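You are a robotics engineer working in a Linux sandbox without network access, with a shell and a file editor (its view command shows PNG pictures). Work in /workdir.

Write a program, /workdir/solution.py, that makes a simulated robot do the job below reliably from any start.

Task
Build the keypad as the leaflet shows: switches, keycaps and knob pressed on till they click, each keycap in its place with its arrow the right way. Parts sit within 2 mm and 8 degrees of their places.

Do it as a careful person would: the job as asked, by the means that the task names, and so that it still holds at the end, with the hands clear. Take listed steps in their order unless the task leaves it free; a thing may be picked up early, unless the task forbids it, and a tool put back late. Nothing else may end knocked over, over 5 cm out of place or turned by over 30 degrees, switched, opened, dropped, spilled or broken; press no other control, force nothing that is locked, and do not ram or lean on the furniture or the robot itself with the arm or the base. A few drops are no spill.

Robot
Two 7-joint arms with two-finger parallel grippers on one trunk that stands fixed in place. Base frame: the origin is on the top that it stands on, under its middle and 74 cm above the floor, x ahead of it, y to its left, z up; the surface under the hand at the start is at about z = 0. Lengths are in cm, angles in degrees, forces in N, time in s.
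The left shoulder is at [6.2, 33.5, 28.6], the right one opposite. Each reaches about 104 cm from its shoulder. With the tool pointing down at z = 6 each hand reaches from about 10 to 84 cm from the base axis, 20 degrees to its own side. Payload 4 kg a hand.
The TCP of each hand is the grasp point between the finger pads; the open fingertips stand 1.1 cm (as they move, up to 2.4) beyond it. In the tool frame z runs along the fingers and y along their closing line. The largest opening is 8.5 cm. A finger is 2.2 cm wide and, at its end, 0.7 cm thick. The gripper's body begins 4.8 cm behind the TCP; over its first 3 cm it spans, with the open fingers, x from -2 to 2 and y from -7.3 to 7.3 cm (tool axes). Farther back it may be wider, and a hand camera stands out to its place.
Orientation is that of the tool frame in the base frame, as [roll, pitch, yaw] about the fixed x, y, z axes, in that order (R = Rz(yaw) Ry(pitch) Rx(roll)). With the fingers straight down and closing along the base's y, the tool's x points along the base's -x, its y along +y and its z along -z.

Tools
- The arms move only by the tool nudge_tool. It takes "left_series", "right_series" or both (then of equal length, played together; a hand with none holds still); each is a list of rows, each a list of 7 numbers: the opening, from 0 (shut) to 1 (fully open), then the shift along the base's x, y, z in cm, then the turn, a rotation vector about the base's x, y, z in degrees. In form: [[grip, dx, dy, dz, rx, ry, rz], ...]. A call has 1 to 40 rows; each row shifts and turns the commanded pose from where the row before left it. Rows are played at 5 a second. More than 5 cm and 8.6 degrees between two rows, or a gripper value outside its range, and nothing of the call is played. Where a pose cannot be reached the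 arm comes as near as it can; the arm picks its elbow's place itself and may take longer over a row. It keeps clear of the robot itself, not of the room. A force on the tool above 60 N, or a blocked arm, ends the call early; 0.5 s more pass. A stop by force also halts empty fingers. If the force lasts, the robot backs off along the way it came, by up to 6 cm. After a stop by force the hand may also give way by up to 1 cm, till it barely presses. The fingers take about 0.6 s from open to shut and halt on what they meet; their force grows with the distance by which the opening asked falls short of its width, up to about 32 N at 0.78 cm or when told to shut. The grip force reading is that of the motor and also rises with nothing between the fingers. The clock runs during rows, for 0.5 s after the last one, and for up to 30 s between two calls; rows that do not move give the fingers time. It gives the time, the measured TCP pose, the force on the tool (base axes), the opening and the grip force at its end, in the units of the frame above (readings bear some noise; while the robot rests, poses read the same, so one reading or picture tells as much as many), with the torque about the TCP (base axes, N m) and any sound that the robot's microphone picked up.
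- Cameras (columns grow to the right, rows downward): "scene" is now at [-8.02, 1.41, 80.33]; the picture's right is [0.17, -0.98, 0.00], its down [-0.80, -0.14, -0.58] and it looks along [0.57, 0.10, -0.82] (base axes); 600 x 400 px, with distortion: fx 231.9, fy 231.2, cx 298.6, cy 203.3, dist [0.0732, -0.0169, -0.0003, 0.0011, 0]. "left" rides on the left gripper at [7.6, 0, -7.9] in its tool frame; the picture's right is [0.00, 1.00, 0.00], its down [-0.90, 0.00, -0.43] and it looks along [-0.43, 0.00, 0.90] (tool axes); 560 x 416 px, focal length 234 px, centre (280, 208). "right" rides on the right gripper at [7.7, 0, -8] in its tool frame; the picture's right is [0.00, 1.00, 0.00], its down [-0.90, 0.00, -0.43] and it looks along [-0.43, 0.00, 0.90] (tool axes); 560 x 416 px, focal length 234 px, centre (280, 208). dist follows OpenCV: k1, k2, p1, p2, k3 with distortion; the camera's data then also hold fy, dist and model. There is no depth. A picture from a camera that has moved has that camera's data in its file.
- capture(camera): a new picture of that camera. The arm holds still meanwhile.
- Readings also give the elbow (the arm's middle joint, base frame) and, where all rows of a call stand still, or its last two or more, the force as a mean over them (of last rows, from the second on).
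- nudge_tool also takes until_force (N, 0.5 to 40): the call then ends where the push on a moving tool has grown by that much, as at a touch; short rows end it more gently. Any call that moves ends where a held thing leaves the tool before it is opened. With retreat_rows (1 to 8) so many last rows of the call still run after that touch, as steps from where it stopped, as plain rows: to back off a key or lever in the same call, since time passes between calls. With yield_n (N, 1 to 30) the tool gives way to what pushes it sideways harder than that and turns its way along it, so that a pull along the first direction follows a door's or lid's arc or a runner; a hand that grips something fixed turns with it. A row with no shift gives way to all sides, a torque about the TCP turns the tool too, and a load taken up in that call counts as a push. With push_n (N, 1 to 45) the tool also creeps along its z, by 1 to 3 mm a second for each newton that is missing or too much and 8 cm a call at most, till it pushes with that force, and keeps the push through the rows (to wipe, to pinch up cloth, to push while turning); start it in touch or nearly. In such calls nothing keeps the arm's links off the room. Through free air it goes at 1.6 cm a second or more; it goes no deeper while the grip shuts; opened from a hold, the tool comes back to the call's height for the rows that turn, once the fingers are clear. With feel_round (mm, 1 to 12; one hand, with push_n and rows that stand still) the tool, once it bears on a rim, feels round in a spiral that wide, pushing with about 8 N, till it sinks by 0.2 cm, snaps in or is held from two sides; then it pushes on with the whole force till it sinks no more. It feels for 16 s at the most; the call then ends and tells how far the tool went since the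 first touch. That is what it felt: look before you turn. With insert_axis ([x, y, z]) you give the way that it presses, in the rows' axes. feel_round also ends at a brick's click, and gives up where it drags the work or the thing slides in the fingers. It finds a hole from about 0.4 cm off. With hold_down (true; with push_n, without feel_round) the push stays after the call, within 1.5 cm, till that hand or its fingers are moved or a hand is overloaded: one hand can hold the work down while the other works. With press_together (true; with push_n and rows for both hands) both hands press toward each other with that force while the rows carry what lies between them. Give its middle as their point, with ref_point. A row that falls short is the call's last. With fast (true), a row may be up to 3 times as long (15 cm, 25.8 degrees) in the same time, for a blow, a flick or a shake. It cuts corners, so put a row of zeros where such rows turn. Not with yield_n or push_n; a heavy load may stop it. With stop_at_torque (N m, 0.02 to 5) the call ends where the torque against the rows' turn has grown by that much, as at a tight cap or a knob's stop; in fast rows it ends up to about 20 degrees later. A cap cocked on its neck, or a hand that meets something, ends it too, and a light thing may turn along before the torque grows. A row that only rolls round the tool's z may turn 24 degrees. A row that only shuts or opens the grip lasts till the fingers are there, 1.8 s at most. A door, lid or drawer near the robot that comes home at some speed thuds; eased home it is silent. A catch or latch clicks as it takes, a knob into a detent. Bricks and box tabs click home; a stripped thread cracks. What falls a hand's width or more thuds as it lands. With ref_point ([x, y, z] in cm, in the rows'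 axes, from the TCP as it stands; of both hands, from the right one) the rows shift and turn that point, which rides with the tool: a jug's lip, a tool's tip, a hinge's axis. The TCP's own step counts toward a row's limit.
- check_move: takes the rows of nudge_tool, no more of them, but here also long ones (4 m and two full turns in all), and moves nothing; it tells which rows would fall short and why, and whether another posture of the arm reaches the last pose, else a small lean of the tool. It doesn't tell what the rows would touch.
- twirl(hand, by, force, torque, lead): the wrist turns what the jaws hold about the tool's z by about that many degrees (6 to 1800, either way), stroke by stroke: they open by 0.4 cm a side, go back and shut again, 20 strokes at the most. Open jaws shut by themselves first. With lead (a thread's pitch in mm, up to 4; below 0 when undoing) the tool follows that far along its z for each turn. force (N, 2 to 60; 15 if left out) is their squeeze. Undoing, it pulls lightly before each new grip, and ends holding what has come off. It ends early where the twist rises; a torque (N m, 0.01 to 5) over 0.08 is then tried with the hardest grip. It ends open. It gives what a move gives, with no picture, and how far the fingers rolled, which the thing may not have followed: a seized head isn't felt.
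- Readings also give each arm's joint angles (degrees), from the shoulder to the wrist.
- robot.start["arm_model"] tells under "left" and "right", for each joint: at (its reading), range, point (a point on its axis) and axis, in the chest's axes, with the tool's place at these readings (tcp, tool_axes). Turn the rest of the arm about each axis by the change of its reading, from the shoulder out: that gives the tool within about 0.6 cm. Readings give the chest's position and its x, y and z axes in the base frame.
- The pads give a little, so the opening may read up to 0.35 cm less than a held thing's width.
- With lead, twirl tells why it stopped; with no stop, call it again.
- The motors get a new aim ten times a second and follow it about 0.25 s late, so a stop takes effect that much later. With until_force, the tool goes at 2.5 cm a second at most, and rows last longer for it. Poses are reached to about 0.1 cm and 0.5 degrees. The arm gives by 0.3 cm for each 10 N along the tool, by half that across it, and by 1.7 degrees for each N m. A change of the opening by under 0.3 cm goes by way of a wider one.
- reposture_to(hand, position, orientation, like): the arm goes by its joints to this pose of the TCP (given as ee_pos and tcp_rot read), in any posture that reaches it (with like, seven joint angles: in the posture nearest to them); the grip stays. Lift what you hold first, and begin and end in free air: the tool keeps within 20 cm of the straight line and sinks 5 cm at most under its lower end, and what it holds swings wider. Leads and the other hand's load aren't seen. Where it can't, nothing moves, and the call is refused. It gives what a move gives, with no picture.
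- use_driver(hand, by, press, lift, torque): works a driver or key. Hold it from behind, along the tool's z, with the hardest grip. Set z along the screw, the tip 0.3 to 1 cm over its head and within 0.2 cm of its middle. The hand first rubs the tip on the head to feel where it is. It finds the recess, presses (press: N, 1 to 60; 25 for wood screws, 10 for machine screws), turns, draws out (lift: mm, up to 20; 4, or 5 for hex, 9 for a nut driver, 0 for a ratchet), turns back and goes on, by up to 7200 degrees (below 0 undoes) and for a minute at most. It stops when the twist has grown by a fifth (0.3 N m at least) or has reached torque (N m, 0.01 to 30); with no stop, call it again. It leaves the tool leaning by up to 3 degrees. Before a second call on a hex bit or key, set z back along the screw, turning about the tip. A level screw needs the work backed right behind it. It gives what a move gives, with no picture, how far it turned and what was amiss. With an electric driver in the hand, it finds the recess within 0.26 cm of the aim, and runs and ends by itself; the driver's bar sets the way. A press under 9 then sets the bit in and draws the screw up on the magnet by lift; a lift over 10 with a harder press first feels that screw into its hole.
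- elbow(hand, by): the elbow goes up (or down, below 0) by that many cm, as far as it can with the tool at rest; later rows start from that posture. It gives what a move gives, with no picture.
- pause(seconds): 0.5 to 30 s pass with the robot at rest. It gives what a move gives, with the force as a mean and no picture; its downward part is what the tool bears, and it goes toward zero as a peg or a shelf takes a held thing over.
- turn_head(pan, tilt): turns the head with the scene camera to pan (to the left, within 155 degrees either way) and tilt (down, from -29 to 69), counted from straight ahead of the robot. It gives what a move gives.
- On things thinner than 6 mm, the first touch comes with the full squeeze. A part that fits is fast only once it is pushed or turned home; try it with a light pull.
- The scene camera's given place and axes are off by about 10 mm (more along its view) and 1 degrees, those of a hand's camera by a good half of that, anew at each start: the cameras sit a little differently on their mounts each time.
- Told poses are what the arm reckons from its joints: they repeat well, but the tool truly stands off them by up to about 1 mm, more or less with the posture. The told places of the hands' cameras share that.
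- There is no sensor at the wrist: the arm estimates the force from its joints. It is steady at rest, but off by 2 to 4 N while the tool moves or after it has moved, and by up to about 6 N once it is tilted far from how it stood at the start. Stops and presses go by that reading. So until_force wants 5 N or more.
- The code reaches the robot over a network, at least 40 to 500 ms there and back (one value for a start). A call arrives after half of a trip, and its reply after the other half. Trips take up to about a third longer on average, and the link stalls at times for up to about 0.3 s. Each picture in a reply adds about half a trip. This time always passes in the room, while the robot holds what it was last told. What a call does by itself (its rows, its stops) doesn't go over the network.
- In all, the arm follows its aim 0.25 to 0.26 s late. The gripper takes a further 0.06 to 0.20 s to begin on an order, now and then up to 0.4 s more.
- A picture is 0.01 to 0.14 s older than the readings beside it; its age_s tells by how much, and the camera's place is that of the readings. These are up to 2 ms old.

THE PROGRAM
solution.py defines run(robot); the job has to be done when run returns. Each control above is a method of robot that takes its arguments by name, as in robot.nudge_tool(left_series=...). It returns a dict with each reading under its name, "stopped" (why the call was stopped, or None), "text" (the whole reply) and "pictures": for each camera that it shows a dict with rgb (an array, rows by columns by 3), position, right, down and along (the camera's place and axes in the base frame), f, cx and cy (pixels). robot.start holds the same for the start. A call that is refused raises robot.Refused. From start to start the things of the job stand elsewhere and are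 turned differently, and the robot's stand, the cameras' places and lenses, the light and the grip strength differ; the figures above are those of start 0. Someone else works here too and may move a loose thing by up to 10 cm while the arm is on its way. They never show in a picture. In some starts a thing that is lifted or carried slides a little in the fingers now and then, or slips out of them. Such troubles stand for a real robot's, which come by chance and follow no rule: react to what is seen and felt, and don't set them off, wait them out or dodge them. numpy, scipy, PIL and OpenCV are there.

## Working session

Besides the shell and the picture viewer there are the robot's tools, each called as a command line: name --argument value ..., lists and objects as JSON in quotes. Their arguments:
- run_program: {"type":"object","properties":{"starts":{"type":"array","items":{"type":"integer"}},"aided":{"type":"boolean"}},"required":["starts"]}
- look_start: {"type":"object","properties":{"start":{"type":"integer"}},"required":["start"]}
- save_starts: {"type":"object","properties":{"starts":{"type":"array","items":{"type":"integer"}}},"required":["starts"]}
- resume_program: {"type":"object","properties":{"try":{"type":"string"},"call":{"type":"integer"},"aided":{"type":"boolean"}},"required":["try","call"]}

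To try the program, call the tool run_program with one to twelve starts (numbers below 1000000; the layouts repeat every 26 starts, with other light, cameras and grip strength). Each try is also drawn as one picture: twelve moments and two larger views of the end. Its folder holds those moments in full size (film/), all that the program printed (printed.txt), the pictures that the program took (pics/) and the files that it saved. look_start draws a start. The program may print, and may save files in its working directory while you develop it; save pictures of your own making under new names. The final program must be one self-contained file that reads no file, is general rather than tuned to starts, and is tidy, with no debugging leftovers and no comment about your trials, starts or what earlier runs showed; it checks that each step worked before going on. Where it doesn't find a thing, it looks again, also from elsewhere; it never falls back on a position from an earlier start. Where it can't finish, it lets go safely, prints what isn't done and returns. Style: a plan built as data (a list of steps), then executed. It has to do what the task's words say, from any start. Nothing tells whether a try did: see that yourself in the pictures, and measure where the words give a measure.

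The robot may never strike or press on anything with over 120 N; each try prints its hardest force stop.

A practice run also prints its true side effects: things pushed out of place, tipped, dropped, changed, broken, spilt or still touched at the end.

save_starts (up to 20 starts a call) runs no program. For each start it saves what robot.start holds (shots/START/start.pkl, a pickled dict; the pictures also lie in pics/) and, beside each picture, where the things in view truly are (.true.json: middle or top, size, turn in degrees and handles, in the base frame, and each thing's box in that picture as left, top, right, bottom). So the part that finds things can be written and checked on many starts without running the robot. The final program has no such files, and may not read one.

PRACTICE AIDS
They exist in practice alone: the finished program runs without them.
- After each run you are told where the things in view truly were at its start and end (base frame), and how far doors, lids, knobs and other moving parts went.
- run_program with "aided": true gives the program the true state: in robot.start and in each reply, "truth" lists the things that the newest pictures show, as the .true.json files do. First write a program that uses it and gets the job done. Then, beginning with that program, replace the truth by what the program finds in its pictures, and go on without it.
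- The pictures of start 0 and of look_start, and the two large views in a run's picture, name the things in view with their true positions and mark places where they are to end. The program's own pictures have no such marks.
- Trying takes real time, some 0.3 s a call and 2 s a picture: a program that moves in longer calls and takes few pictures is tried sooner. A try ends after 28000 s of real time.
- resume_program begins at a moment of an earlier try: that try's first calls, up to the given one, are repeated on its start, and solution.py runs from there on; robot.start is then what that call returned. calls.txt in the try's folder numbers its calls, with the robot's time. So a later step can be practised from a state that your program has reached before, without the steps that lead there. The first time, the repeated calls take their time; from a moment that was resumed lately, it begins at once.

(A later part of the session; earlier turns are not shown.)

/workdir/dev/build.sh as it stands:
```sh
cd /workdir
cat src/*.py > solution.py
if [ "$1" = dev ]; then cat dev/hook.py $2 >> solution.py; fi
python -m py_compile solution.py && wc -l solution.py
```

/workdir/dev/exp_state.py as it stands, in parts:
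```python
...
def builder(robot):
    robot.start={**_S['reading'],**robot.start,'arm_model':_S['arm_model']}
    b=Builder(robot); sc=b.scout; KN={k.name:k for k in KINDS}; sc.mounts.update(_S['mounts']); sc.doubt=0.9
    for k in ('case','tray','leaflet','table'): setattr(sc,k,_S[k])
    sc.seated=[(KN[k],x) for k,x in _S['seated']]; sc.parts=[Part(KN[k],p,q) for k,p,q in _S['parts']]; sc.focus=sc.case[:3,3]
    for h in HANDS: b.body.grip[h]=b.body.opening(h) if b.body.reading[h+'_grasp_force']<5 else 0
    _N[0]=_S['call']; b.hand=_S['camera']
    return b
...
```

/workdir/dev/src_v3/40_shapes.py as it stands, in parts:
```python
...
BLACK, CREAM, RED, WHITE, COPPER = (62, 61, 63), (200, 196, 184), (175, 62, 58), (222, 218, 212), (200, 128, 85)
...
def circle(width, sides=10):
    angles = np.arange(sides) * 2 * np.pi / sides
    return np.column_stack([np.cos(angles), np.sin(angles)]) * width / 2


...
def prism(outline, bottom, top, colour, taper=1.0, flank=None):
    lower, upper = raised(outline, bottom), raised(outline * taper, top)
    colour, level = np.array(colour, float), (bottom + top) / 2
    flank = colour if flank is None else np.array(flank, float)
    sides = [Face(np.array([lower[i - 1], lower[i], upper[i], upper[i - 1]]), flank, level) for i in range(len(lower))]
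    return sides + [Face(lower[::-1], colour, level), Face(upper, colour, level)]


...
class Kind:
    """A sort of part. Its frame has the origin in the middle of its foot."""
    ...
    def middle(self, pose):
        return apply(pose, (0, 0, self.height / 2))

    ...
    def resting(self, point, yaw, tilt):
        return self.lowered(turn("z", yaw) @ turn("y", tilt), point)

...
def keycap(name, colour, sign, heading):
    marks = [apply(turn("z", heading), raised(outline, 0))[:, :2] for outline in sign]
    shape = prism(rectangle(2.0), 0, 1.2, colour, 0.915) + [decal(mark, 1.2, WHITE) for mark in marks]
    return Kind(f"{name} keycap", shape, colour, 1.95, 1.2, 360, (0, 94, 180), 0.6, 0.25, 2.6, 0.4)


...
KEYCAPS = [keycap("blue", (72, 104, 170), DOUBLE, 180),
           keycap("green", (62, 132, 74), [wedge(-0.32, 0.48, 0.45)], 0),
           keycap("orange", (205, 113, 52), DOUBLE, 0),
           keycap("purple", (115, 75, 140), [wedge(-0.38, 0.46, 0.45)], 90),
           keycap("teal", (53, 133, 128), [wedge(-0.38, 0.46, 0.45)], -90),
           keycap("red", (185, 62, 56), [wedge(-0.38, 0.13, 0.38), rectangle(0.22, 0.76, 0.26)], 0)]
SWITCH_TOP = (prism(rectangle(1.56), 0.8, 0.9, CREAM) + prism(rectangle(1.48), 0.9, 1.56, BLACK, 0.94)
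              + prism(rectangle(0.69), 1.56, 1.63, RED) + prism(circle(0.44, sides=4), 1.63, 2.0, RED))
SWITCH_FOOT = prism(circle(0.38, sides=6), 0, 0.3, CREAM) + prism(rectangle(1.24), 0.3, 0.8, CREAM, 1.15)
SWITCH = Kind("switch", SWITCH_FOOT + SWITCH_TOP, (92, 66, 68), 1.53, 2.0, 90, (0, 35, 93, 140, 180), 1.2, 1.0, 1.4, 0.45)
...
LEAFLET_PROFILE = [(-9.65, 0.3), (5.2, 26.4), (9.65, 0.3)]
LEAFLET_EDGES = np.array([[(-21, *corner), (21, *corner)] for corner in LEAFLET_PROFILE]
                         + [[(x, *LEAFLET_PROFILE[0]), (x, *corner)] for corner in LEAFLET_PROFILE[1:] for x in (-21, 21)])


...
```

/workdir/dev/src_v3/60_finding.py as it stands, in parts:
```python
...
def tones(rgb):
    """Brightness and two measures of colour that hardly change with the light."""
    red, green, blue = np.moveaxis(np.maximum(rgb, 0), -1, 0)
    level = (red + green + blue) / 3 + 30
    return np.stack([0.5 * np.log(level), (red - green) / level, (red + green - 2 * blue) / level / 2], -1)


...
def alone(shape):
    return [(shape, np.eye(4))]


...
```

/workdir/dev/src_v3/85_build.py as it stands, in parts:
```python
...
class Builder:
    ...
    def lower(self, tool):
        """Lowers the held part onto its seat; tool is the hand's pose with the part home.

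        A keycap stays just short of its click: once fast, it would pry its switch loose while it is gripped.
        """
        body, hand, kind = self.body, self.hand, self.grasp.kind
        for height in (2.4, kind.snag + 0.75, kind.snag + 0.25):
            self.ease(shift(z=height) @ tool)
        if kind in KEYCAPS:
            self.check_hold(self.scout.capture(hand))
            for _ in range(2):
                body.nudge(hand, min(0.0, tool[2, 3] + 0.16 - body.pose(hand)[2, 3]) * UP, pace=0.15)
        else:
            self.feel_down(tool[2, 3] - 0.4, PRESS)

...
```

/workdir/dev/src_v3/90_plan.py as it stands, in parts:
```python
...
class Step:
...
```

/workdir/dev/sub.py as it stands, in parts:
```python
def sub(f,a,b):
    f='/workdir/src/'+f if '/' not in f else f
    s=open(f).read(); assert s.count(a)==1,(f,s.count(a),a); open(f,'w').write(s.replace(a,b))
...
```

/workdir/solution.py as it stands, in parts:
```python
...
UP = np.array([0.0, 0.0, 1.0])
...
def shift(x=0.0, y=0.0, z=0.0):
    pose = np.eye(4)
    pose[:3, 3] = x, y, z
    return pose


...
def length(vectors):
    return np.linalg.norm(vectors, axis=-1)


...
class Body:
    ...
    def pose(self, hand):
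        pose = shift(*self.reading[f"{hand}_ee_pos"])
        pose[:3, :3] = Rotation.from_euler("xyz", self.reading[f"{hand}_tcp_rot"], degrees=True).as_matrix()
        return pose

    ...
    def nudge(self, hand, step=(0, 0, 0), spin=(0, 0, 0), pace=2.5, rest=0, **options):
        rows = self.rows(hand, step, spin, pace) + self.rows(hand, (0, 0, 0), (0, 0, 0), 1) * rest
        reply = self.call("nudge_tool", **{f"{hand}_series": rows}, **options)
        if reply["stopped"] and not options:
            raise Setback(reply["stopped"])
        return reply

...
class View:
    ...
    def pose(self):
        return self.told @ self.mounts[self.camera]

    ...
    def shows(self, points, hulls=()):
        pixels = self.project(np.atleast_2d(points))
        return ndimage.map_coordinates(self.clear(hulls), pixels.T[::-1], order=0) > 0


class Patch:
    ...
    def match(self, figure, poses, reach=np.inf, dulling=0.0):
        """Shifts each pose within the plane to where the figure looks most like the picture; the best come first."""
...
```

```bash
cd /workdir && grep -n -A45 "MOUNT switch 3.8" runs/020_start55/log.txt | cut -c1-230 | head -60; echo; grep -n -A18 "MOUNT teal" runs/020_start65/log.txt | cut -c1-230; for d in runs/020_*; do awk -v d=$d '/MOUNT/{m=$0; lg=0} /let go/{lg=1} /heard snap/{ if (m ~ /keycap/ && !lg) print d, m}' $d/log.txt; done
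```

```text
63:[500 c255] MOUNT switch 3.8499999999999996 cpu 61
64-[516 c262]  inspect v49 [18.99 -7.7   1.  ] ['switch [19.09 -7.44  1.08] y73 t27 s0.87 true-est [ 0.01 -0.06 -0.08] yaw 71.0 tilt 28']
65-[532 c267]   pinpoint v50 pick [-0.01 -0.01 -0.01] switch [19.09 -7.43  1.08] y74 t27 s0.90 true-est [ 0.01 -0.07 -0.08] yaw 71.0 tilt 28
66-[540 c272]   ! pick the fingers did not close on the switch
67-[540 c272]   ! mount the fingers did not close on the switch
68-[540 c272] RECOVER False
69:[543 c274] MOUNT switch 3.8499999999999996 cpu 72
70-[558 c280]  inspect v52 [19.09 -7.44  1.08] ['switch [19.72 -7.66  1.57] y2 t93 s0.84 true-est [ 0.08  0.06 -0.77] yaw 91.0 tilt 92']
71-[591 c285]   pinpoint v53 pick [ 0.04 -0.22 -0.1 ] switch [19.63 -7.89  1.57] y2 t93 s0.82 true-est [ 0.17  0.29 -0.77] yaw 91.0 tilt 92
72-[598 c290]   ! pick the fingers did not close on the switch
73-[598 c290]   ! mount the fingers did not close on the switch
74-[598 c290] RECOVER False
75:[600 c291] MOUNT switch 3.8499999999999996 cpu 94
76-[612 c297]  inspect v55 [19.72 -7.66  1.57] ['switch [19.59 -7.62  0.84] y-6 t93 s0.86 true-est [ 0.01  0.02 -0.04] yaw 91.0 tilt 92']
77-[641 c302]   pinpoint v56 pick [-0.02  0.03  0.01] switch [19.57 -7.65  0.84] y-6 t93 s0.90 true-est [ 0.03  0.05 -0.04] yaw 91.0 tilt 92
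78-[650 c309]   picked right work 21 tilt 0 93 op 2.04 [-0.76  0.    2.05]
79-[658 c314]   feel [5.57 8.51 1.18] y-131.4 t93.2 F[-0.3, 0.8, -0.1]
80-[661 c317]   felt None [5.59 8.51 0.84] y-132.9 t92.8 F[-0.5, -1.6, 3.6] []
81-[661 c317]   let go [5.59 8.51 0.84] y-132.9 t92.8 F[-0.5, -1.6, 3.6]
82-[679 c326]  inspect v59 [ 43.03 -20.98   0.79] ['switch [ 43.06 -20.98   0.77] y2 t93 s0.95 true-est [ 0.04 -0.02  0.03] yaw 91.0 tilt 92']
83-[703 c338]   pinpoint v60 pick [-0.05 -0.01 -0.02] switch [ 43.03 -21.03   0.77] y3 t93 s0.87 true-est [0.07 0.03 0.03] yaw 91.0 tilt 92
84-[711 c345]   picked left work 7 tilt 33 60 op 1.55 [-0.19 -0.    2.49]
85-[730 c349]   feel [18.44  0.7   0.27] y-65.1 t0.3 F[1.8, 0.4, 2.4]
86-[733 c352]   felt None [18.38  0.68  0.11] y-65.1 t0.3 F[1.5, 0.7, 4.2] []
87-[733 c352]   let go [18.38  0.68  0.11] y-65.1 t0.3 F[1.5, 0.7, 4.2]
88-[752 c361]  inspect v63 [43.04 -5.99  1.11] ['switch [42.94 -6.    1.  ] y61 t0 s0.94 true-est [0.06 0.1  0.  ] yaw -30.0 tilt 0']
89-[763 c366]   pinpoint v64 pick [0.07 0.04 0.02] switch [42.9  -5.93  1.  ] y61 t0 s0.87 true-est [0.1  0.03 0.  ] yaw -30.0 tilt 0
90-[772 c373]   picked left work 0 tilt 0 0 op 1.55 [-0.01 -0.    2.38]
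91-[777 c376]   hold v65 v66 slid 0.04 true [-0.03 -0.06  0.01] tilt 1
92-[777 c376]   case True [ 54.22 -20.75   0.  ] 126.26 [([54.2, -20.6, 1.9], 125.0)]
93-[781 c379]   feel [3.89 0.07 2.02] y-0.3 t0.5 F[0.4, -0.7, 0.8]
94-[785 c382]     nudge_tool stopped None heard snap
95-[785 c382]   felt None [ 3.9  -0.07  1.39] y-0.2 t0.5 F[0.2, 1.3, 5.8] ['snap']
96-[785 c382]   let go [ 3.9  -0.07  1.39] y-0.2 t0.5 F[0.2, 1.3, 5.8]
97-[789 c385] MOUNT blue keycap -8.65 cpu 134
98-[806 c392]  inspect v68 [76.25 -4.    1.  ] ['blue k [77.81 -4.66  0.6 ] y-122 t0 s0.95 true-est [-0.01  0.06  0.  ] yaw -123.0 tilt 0']
99-[836 c405]   pinpoint v69 pick [0.1  0.07 0.06] blue k [77.78 -4.53  0.6 ] y-123 t0 s0.92 true-est [ 0.02 -0.07  0.  ] yaw -123.0 tilt 0
100-[845 c412]   picked right work 0 tilt 15 15 op 1.95 [0.37 0.   2.21]
101-[859 c416]   hold v70 v71 slid 0.24 true [-0.06 -0.03  0.24] tilt 3
102-[859 c416]   ! mount the blue keycap has slid in the fingers
103-[859 c416] RECOVER True
104-[868 c421]   feel [ 3.99 10.91  0.29] y-0.3 t0.3 F[-1.1, 0.2, 0.8]
105-[868 c422]   felt None [ 3.99 10.9   0.28] y-0.3 t0.1 F[-0.8, 1.2, 5.5] []
106-[868 c422]   let go [ 3.99 10.9   0.28] y-0.3 t0.1 F[-0.8, 1.2, 5.5]
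107-[874 c426] MOUNT blue keycap -8.65 cpu 142
108-[890 c432]  inspect v73 [ 43.06 -23.98   0.88] ['blue k [ 43.06 -23.99   0.6 ] y126 t0 s0.98 true-est [ 0.04 -0.01  0.  ] yaw 126.0 tilt 0']
109-[908 c437]   pinpoint v74 pick [0.   0.09 0.04] blue k [ 43.12 -24.07   0.6 ] y126 t0 s0.94 true-est [-0.02  0.07  0.  ] yaw 126.0 tilt 0
110-[916 c444]   picked right work 0 tilt 0 1 op 1.95 [0.04 0.   2.04]
111-[920 c447]   hold v75 v76 slid 0.00 true [0.04 0.   0.01] tilt 0
112-[920 c447]   case True [ 54.25 -20.66   0.  ] 125.26 [([54.2, -20.6, 1.9], 125.0)]
113-[924 c451]   hold v75 v77 slid 0.04 true [0.01 0.01 0.  ] tilt 0
114-[926 c453]   let go [-8.65  0.05  2.78] y-0.1 t0.0 F[0.5, -0.3, 0.4]
115-[930 c457]   case True [ 54.24 -20.65   0.  ] 125.24 [([54.2, -20.6, 1.9], 125.0)]
116-[930 c457]   pinpoint v78 secure [-0.01  0.06  0.03] blue k [ 59.26 -27.77   3.2 ] y126 t0 s0.82 true-est [-0.06  0.07  0.1 ] yaw 125.0 tilt 0
117-[935 c460]   feel [-8.67 -0.    4.42] y0.5 t179.5 F[0.2, -0.1, 0.3]
118-[938 c463]     nudge_tool stopped None heard snap
119-[938 c463]   felt None [-8.69 -0.05  3.7 ] y0.5 t179.5 F[-0.1, -1.1, 5.6] ['snap']
120-[941 c465] MOUNT green keycap -6.15 cpu 148

182:[1260 c698] MOUNT teal keycap 1.3499999999999996 cpu 141
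183-[1272 c705]  inspect v117 [76.31 -6.38  0.6 ] ['teal k [76.3  -6.32  0.6 ] y-12 t0 s0.92 true-est [-0.    0.02  0.  ] yaw -12.0 tilt 0']
184-[1282 c710]   pinpoint v118 pick [ 0.01 -0.   -0.  ] teal k [76.3  -6.33  0.6 ] y-12 t0 s0.94 true-est [-0.    0.03  0.  ] yaw -12.0 tilt 0
185-[1291 c717]   picked right work 0 tilt 15 15 op 1.96 [-0.1  -0.    2.32]
186-[1296 c721]   hold v119 v120 slid 0.00 true [-0.05  0.06  0.01] tilt 0
187-[1296 c721]   case True [ 51.43 -27.57   0.  ] -43.82 [([51.5, -27.7, 1.9], -44.0)]
188-[1301 c725]   hold v119 v121 slid 0.00 true [ 0.02  0.06 -0.02] tilt 1
189-[1303 c727]   let go [1.36 0.04 2.77] y-0.1 t0.3 F[0.5, -1.8, 1.1]
190-[1307 c731]   case True [ 51.42 -27.58   0.  ] -43.87 [([51.5, -27.7, 1.9], -44.0)]
191-[1307 c731]   pinpoint v122 secure [0.01 0.02 0.  ] teal k [ 52.37 -28.51   3.2 ] y-47 t0 s0.91 true-est [ 0.03 -0.09  0.1 ] yaw -48.0 tilt 0
192-[1311 c734]   feel [2.45 0.02 4.72] y-0.3 t165.5 F[0.9, 0.7, 2.0]
193-[1315 c737]     nudge_tool stopped None heard snap
194-[1315 c737]   felt None [2.46 0.02 3.98] y-0.3 t165.5 F[-0.9, 0.6, 6.8] ['snap']
195-[1318 c739] MOUNT red keycap 3.8499999999999996 cpu 145
196-[1334 c746]  inspect v124 [64.51 -6.01  0.6 ] ['red ke [64.52 -6.    0.6 ] y146 t0 s1.01 true-est [-0.02  0.    0.  ] yaw 146.0 tilt 0']
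197-[1347 c751]   pinpoint v125 pick [-0.02  0.    0.  ] red ke [64.53 -5.98  0.6 ] y145 t0 s0.94 true-est [-0.03 -0.02  0.  ] yaw 146.0 tilt 0
198-[1356 c758]   picked right work 0 tilt 0 0 op 1.96 [0.01 0.   2.03]
199-[1368 c762]   hold v126 v127 slid 0.04 true [-0.01 -0.07 -0.05] tilt 0
200-[1368 c762]   case True [ 51.42 -27.67   0.  ] -44.04 [([51.5, -27.7, 1.9], -44.0)]
runs/020_start74 [1143 c535] MOUNT orange keycap -3.6500000000000004 cpu 248
```

```bash
cd /workdir && sh dev/build.sh && awk 'length>120{print FILENAME": "FNR": "length}' solution.py; python -m pyflakes solution.py 2>&1 | head; python - <<'E'
import ast,re
s=open('solution.py').read()
t=ast.parse(s)
names=set()
for n in ast.walk(t):
    if isinstance(n,(ast.FunctionDef,ast.ClassDef)): names.add(n.name)
for n in t.body:
    if isinstance(n,ast.Assign):
        for x in ast.walk(n):
            if isinstance(x,ast.Name) and isinstance(x.ctx,ast.Store): names.add(x.id)
for n in sorted(names):
    if len(re.findall(r'\b'+n+r'\b',s))<2: print('unused',n)
E
```

```text
1657 solution.py
solution.py: 522: 122
solution.py: 523: 121
solution.py: 538: 123
solution.py: 829: 126
solution.py: 880: 125
solution.py: 991: 122
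solution.py: 1169: 121
solution.py: 1334: 121
solution.py: 1628: 125
python3.13: No module named pyflakes
unused __post_init__
unused run
```

```bash
cd /workdir && grep -n -A26 "MOUNT orange" runs/020_start74/log.txt | cut -c1-230; for n in 522 523 538 829 880 991 1169 1334 1628; do sed -n ${n}p solution.py; done; echo; grep -h "let go" runs/020_*/log.txt | awk '{print}' | python -c "
import sys,re,numpy as np
z=[]
for l in sys.stdin:
    m=re.search(r'let go \[(.*?)\] y(\S+) t(\S+) F\[(.*?)\]',l)
    p=[float(x) for x in m.group(1).split()]
    if 2.62<p[2]<3 and p[0]<5: z.append(p[2])
print(len(z),np.sort(z))
"
```

```text
127:[1143 c535] MOUNT orange keycap -3.6500000000000004 cpu 248
128-[1157 c543]  inspect v103 [41.  47.5  1. ] ['orange [41.46 48.49  0.6 ] y175 t0 s0.98 true-est [-0.06  0.01  0.  ] yaw 175.0 tilt 0']
129-[1173 c548]   pinpoint v104 pick [0.01 0.02 0.01] orange [41.48 48.5   0.6 ] y174 t0 s0.96 true-est [-0.08 -0.    0.  ] yaw 175.0 tilt 0
130-[1182 c555]   picked left work 0 tilt 0 0 op 1.96 [-0.05  0.    2.04]
131-[1190 c560]   hold v105 v106 slid 0.00 true [ 0.05  0.04 -0.05] tilt 1
132-[1190 c560]   case True [49.03  2.27  0.  ] 40.34 [([49.0, 2.2, 1.9], 40.0)]
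133-[1194 c564]   hold v105 v107 slid 0.00 true [ 0.08  0.03 -0.04] tilt 1
134-[1197 c566]     nudge_tool stopped None heard snap
135-[1197 c566]   let go [-3.85  0.    2.57] y-0.1 t0.2 F[-3.1, -3.1, 1.7]
136-[1201 c569] MOUNT purple keycap -1.1500000000000004 cpu 252
137-[1216 c576]  inspect v109 [60.5 31.5  1. ] ['purple [60.84 32.79  0.6 ] y96 t0 s0.94 true-est [-0.14 -0.09  0.  ] yaw 96.0 tilt 0']
138-[1222 c581]   pinpoint v110 pick [ 0.   -0.01 -0.  ] purple [60.84 32.78  0.6 ] y95 t0 s0.90 true-est [-0.14 -0.08  0.  ] yaw 96.0 tilt 0
139-[1231 c588]   picked left work 0 tilt 0 0 op 1.96 [-0.01 -0.    2.06]
140-[1236 c592]   hold v111 v112 slid 0.00 true [ 0.05  0.02 -0.07] tilt 0
141-[1236 c592]   case True [49.08  2.26  0.  ] 40.25 [([49.0, 2.2, 1.9], 40.0)]
142-[1240 c596]   hold v111 v113 slid 0.00 true [ 0.02  0.03 -0.04] tilt 0
143-[1243 c598]   let go [-1.19 -0.    2.8 ] y0.2 t0.2 F[-2.1, -1.0, 1.2]
144-[1247 c602]   case True [49.08  2.26  0.  ] 40.25 [([49.0, 2.2, 1.9], 40.0)]
145-[1247 c602]   pinpoint v114 secure [-0.02 -0.01 -0.01] purple [48.2  1.5  3.2] y42 t0 s0.67 true-est [-0.1  0.   0.1] yaw 40.0 tilt 0
146-[1252 c605]   feel [-1.2  -0.01  4.36] y-179.7 t179.8 F[-0.3, -1.6, 1.0]
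147-[1254 c607]     nudge_tool stopped None heard snap
148-[1254 c607]   felt None [-1.17 -0.08  3.77] y-179.7 t179.9 F[-1.5, -0.5, 2.8] ['snap']
149-[1257 c609] MOUNT teal keycap 1.3499999999999996 cpu 255
150-[1272 c616]  inspect v116 [30.25 32.75  1.  ] ['teal k [29.6  31.93  0.6 ] y-46 t0 s0.96 true-est [-0.1  -0.03  0.  ] yaw -46.0 tilt 0']
151-[1287 c621]   pinpoint v117 pick [-0.04 -0.   -0.  ] teal k [29.57 31.9   0.6 ] y-46 t0 s0.95 true-est [-0.07  0.    0.  ] yaw -46.0 tilt 0
152-[1296 c628]   picked left work 0 tilt 15 15 op 1.96 [-0.16 -0.    2.31]
153-[1313 c632]   hold v118 v119 slid 0.00 true [ 0.18  0.01 -0.04] tilt 1
SWITCH = Kind("switch", SWITCH_FOOT + SWITCH_TOP, (92, 66, 68), 1.53, 2.0, 90, (0, 35, 93, 140, 180), 1.2, 1.0, 1.4, 0.45)
KNOB = Kind("knob", prism(circle(2.82, sides=16), 0, 1.6, COPPER) + prism(circle(2.82, sides=16), 1.6, 1.8, COPPER, 0.9),
                         + [[(x, *LEAFLET_PROFILE[0]), (x, *corner)] for corner in LEAFLET_PROFILE[1:] for x in (-21, 21)])
    ground = tones(cv2.medianBlur(np.clip(filled, 0, 255).astype(np.uint8), 2 * int(3.2 / patch.step) + 1).astype(np.float32))
                poses = [kind.resting(point, yaw, tilt) for yaw in range(0, 360 if tilt % 180 else min(kind.period, 90), 15)]
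        return any(length(kind.middle(self.case @ shift(x, 0, kind.seat)) - part.middle) < 0.5 + 0.8 * (kind is part.kind)
        self.parts = [part for part in self.parts if length(part.middle - point) > 7 or not second.shows(part.middle)[0]]
            costs = np.where((carried @ corners)[:, 2].min(1) > (0.14 if work else part.kind.grip - 0.01), costs, np.inf)
            *(Step(f"{cap.name} onto switch {number}", builder.mount, (cap, x)) for cap, (number, x) in zip(KEYCAPS, slots)),

71 [2.69 2.69 2.7  2.7  2.7  2.71 2.71 2.71 2.72 2.72 2.72 2.72 2.72 2.73
 2.73 2.73 2.73 2.74 2.74 2.74 2.74 2.74 2.74 2.75 2.75 2.76 2.76 2.76
 2.76 2.76 2.76 2.77 2.77 2.77 2.77 2.77 2.77 2.77 2.77 2.77 2.77 2.77
 2.77 2.77 2.78 2.78 2.78 2.78 2.78 2.78 2.78 2.78 2.78 2.78 2.78 2.79
 2.79 2.79 2.8  2.8  2.8  2.8  2.8  2.8  2.8  2.81 2.81 2.81 2.81 2.82
 2.83]
```

```bash
cd /workdir && sed -n 556,572p runs/020_start74/calls.txt | cut -c1-300; grep -c "" runs/020_start74/calls.txt
```

```text
556 1184.3 s reposture_to
557 1186.2 s reposture_to
558 1188.5 s reposture_to
559 1189.7 s pause
560 1189.8 s capture
561 1191.9 s nudge_tool
562 1193.2 s nudge_tool
563 1194.2 s nudge_tool
564 1194.4 s capture
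565 1196.0 s nudge_tool
566 1197.0 s nudge_tool
567 1198.3 s nudge_tool
568 1199.8 s nudge_tool
569 1200.8 s nudge_tool
570 1202.7 s reposture_to
571 1204.4 s reposture_to
572 1205.5 s pause
751
```

```bash
cd /workdir && python - <<'E'
import re,glob
for d in sorted(glob.glob('runs/020_*')):
    T={int(l.split()[0]):float(l.split()[1]) for l in open(d+'/calls.txt') if l.split()[0].isdigit()}
    m='';out=[]
    for l in open(d+'/log.txt'):
        if 'MOUNT' in l: m=l
        if 'let go' in l and 'keycap' in m:
            c=int(re.search(r' c(\d+)\]',l).group(1))
            p=[float(x) for x in re.search(r'let go \[(.*?)\]',l).group(1).split()]
            x=float(m.split('keycap')[1].split()[0])
            if p[2]>2: out.append(f"{T[c]-T[c-1]:.1f}s d({p[0]-x:.2f},{p[1]:.2f},{p[2]-2.6:.2f})")
    print(d[-2:],*out)
E
```

```text
55 0.8s d(0.00,0.05,0.18) 0.8s d(0.00,0.04,0.16) 0.9s d(-0.02,-0.01,0.17) 0.9s d(0.05,-0.01,0.09) 0.8s d(-0.02,-0.04,0.20) 0.8s d(-0.03,0.01,0.13)
56 0.9s d(0.03,-0.04,0.15) 0.8s d(-0.01,-0.01,0.09) 0.9s d(0.01,-0.01,0.16) 0.8s d(0.07,0.05,0.18) 0.8s d(0.01,0.05,0.18) 0.9s d(-0.03,-0.00,0.10)
61 0.7s d(0.14,0.01,0.19) 0.7s d(0.14,-0.00,0.14) 0.7s d(0.13,-0.05,0.18) 0.7s d(-0.01,0.06,0.21) 0.8s d(0.10,-0.01,0.17) 0.8s d(0.01,-0.03,0.21)
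65 0.8s d(-0.02,0.03,0.20) 0.8s d(0.00,-0.04,0.18) 0.8s d(-0.01,-0.05,0.14) 0.8s d(-0.04,0.01,0.12) 0.8s d(0.01,0.04,0.17) 0.8s d(0.00,0.00,0.14)
69 0.9s d(0.00,0.05,0.18) 0.9s d(-0.01,0.03,0.17) 0.9s d(-0.02,0.03,0.10) 0.9s d(0.10,-0.00,0.18) 0.9s d(-0.04,0.01,0.12) 1.0s d(0.05,0.08,0.16)
70 1.3s d(0.00,-0.01,0.13) 1.2s d(-0.03,-0.12,0.17) 1.2s d(-0.08,-0.05,0.23) 1.2s d(-0.06,-0.02,0.17) 1.2s d(0.03,-0.04,0.19) 1.3s d(0.01,-0.02,0.18)
72 0.9s d(-0.13,0.07,0.14) 0.9s d(-0.02,0.03,0.16) 0.9s d(-0.04,0.11,0.17) 0.9s d(0.02,-0.02,0.20) 0.9s d(-0.04,0.01,0.20) 0.9s d(0.03,0.03,0.14)
73 0.7s d(0.01,0.03,0.11) 0.8s d(0.01,0.03,0.20) 0.7s d(0.04,-0.01,0.18) 0.7s d(0.02,0.02,0.17) 0.8s d(0.08,-0.02,0.16) 0.8s d(-0.01,0.00,0.17)
74 0.9s d(-0.05,-0.02,0.15) 0.8s d(-0.05,0.02,0.18) 1.0s d(-0.20,0.00,-0.03) 0.8s d(-0.04,-0.00,0.20) 0.9s d(0.07,0.00,0.13) 0.8s d(-0.08,0.03,0.22)
75 1.1s d(-0.01,0.04,0.19) 1.2s d(0.00,0.02,0.12) 1.2s d(-0.03,0.02,0.17) 1.2s d(0.01,-0.01,0.16) 1.2s d(-0.04,0.05,0.21) 1.2s d(-0.06,-0.00,0.11)
83 0.8s d(-0.05,0.03,0.11) 0.8s d(-0.21,0.00,0.17) 0.8s d(0.01,-0.00,0.17) 0.8s d(-0.16,-0.01,0.18) 0.8s d(-0.03,0.01,0.10) 0.8s d(-0.02,-0.02,0.12)
94 0.9s d(-0.03,0.06,0.12) 1.0s d(-0.02,0.03,0.20) 1.0s d(0.06,-0.02,0.13) 1.0s d(0.00,0.01,0.21) 1.0s d(-0.02,-0.01,0.14) 1.0s d(0.02,0.02,0.17)
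```

```bash
cd /workdir && cat dev/sub.py && python - <<'E'
exec(open('dev/sub.py').read())
def rep(f,a,b):
    s=open(f).read(); assert s.count(a)==1,(f,a); open(f,'w').write(s.replace(a,b))
rep('src/85_build.py','''            for _ in range(2):
                body.nudge(hand, min(0.0, tool[2, 3] + 0.16 - body.pose(hand)[2, 3]) * UP, pace=0.15)
''','''            for most in (1.0, 0.1):
                body.nudge(hand, -np.clip(body.pose(hand)[2, 3] - tool[2, 3] - 0.16, 0, most) * UP, pace=0.15)
''')
rep('src/40_shapes.py','''SWITCH = Kind("switch", SWITCH_FOOT + SWITCH_TOP, (92, 66, 68), 1.53, 2.0, 90, (0, 35, 93, 140, 180), 1.2, 1.0, 1.4, 0.45)
KNOB = Kind("knob", prism(circle(2.82, sides=16), 0, 1.6, COPPER) + prism(circle(2.82, sides=16), 1.6, 1.8, COPPER, 0.9),
            COPPER, 2.8, 1.8, 15, (0, 90, 180), 0.9, 0.3, 2.5, 1.2)
''','''SWITCH = Kind("switch", SWITCH_FOOT + SWITCH_TOP, tint=(92, 66, 68), width=1.53, height=2.0, period=90,
              tilts=(0, 35, 93, 140, 180), waist=1.2, grip=1.0, seat=1.4, snag=0.45)
KNOB_RIM = circle(2.82, sides=16)
KNOB = Kind("knob", prism(KNOB_RIM, 0, 1.6, COPPER) + prism(KNOB_RIM, 1.6, 1.8, COPPER, 0.9), tint=COPPER,
            width=2.8, height=1.8, period=15, tilts=(0, 90, 180), waist=0.9, grip=0.3, seat=2.5, snag=1.2)
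''')
rep('src/40_shapes.py','''    return Kind(f"{name} keycap", shape, colour, 1.95, 1.2, 360, (0, 94, 180), 0.6, 0.25, 2.6, 0.4)
''','''    return Kind(f"{name} keycap", shape, tint=colour, width=1.95, height=1.2, period=360, tilts=(0, 94, 180),
                waist=0.6, grip=0.25, seat=2.6, snag=0.4)
''')
rep('src/40_shapes.py','''LEAFLET_EDGES = np.array([[(-21, *corner), (21, *corner)] for corner in LEAFLET_PROFILE]
                         + [[(x, *LEAFLET_PROFILE[0]), (x, *corner)] for corner in LEAFLET_PROFILE[1:] for x in (-21, 21)])
''','''LEAFLET_EDGES = np.array([[(-21, *end), (21, *end)] for end in LEAFLET_PROFILE]
                         + [[(x, *LEAFLET_PROFILE[0]), (x, *end)] for end in LEAFLET_PROFILE[1:] for x in (-21, 21)])
''')
rep('src/60_finding.py','''    ground = tones(cv2.medianBlur(np.clip(filled, 0, 255).astype(np.uint8), 2 * int(3.2 / patch.step) + 1).astype(np.float32))
    tone = tones(filled)
''','''    around = cv2.medianBlur(np.clip(filled, 0, 255).astype(np.uint8), 2 * int(3.2 / patch.step) + 1)
    tone, ground = tones(filled), tones(around.astype(np.float32))
''')
rep('src/60_finding.py','''                poses = [kind.resting(point, yaw, tilt) for yaw in range(0, 360 if tilt % 180 else min(kind.period, 90), 15)]
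                _, found = patch.match(alone(kind.shape), poses, 1.4, 0.65)[0]
''','''                yaws = range(0, 360 if tilt % 180 else min(kind.period, 90), 15)
                _, found = patch.match(alone(kind.shape), [kind.resting(point, yaw, tilt) for yaw in yaws], 1.4, 0.65)[0]
''')
rep('src/60_finding.py','''                _, found = patch.match(alone(kind.shape), [kind.resting(point, yaw, tilt) for yaw in yaws], 1.4, 0.65)[0]
''','''                poses = [kind.resting(point, yaw, tilt) for yaw in yaws]
                _, found = patch.match(alone(kind.shape), poses, 1.4, 0.65)[0]
''')
rep('src/70_scout.py','''        return any(length(kind.middle(self.case @ shift(x, 0, kind.seat)) - part.middle) < 0.5 + 0.8 * (kind is part.kind)
                   for kind, x in self.seated)
''','''        middles = [(kind, kind.middle(self.case @ shift(x, 0, kind.seat))) for kind, x in self.seated]
        return any(length(middle - part.middle) < 0.5 + 0.8 * (kind is part.kind) for kind, middle in middles)
''')
rep('src/70_scout.py','''        self.parts = [part for part in self.parts if length(part.middle - point) > 7 or not second.shows(part.middle)[0]]
''','''        self.parts = [part for part in self.parts
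                      if length(part.middle - point) > 7 or not second.shows(part.middle)[0]]
''')
rep('src/80_grasps.py','''            costs = np.where((carried @ corners)[:, 2].min(1) > (0.14 if work else part.kind.grip - 0.01), costs, np.inf)
''','''            lowest = (carried @ corners)[:, 2].min(1)
            costs = np.where(lowest > (0.14 if work else part.kind.grip - 0.01), costs, np.inf)
''')
rep('src/90_plan.py','''            *(Step(f"{cap.name} onto switch {number}", builder.mount, (cap, x)) for cap, (number, x) in zip(KEYCAPS, slots)),
''','''            *(Step(f"{cap.name} onto switch {number}", builder.mount, (cap, x))
              for cap, (number, x) in zip(KEYCAPS, slots)),
''')
E
sh dev/build.sh && awk 'length>120{print FILENAME": "FNR": "length}' solution.py; python -c "import solution; print(solution.KNOB.seat, solution.SWITCH.snag, solution.KEYCAPS[0].grip)"; grep -c "dev only" solution.py; cp -r src dev/src_v4
```

```text
def sub(f,a,b):
    f='/workdir/src/'+f if '/' not in f else f
    s=open(f).read(); assert s.count(a)==1,(f,s.count(a),a); open(f,'w').write(s.replace(a,b))
def between(f,a,z,b):
    """replace from a up to (not including) z"""
    f='/workdir/src/'+f if '/' not in f else f
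    s=open(f).read(); assert s.count(a)==1,(f,s.count(a),a); i=s.index(a); j=len(s) if z is None else s.index(z,i+1)
    open(f,'w').write(s[:i]+b+s[j:])
1664 solution.py
2.5 0.45 0.25
0
```

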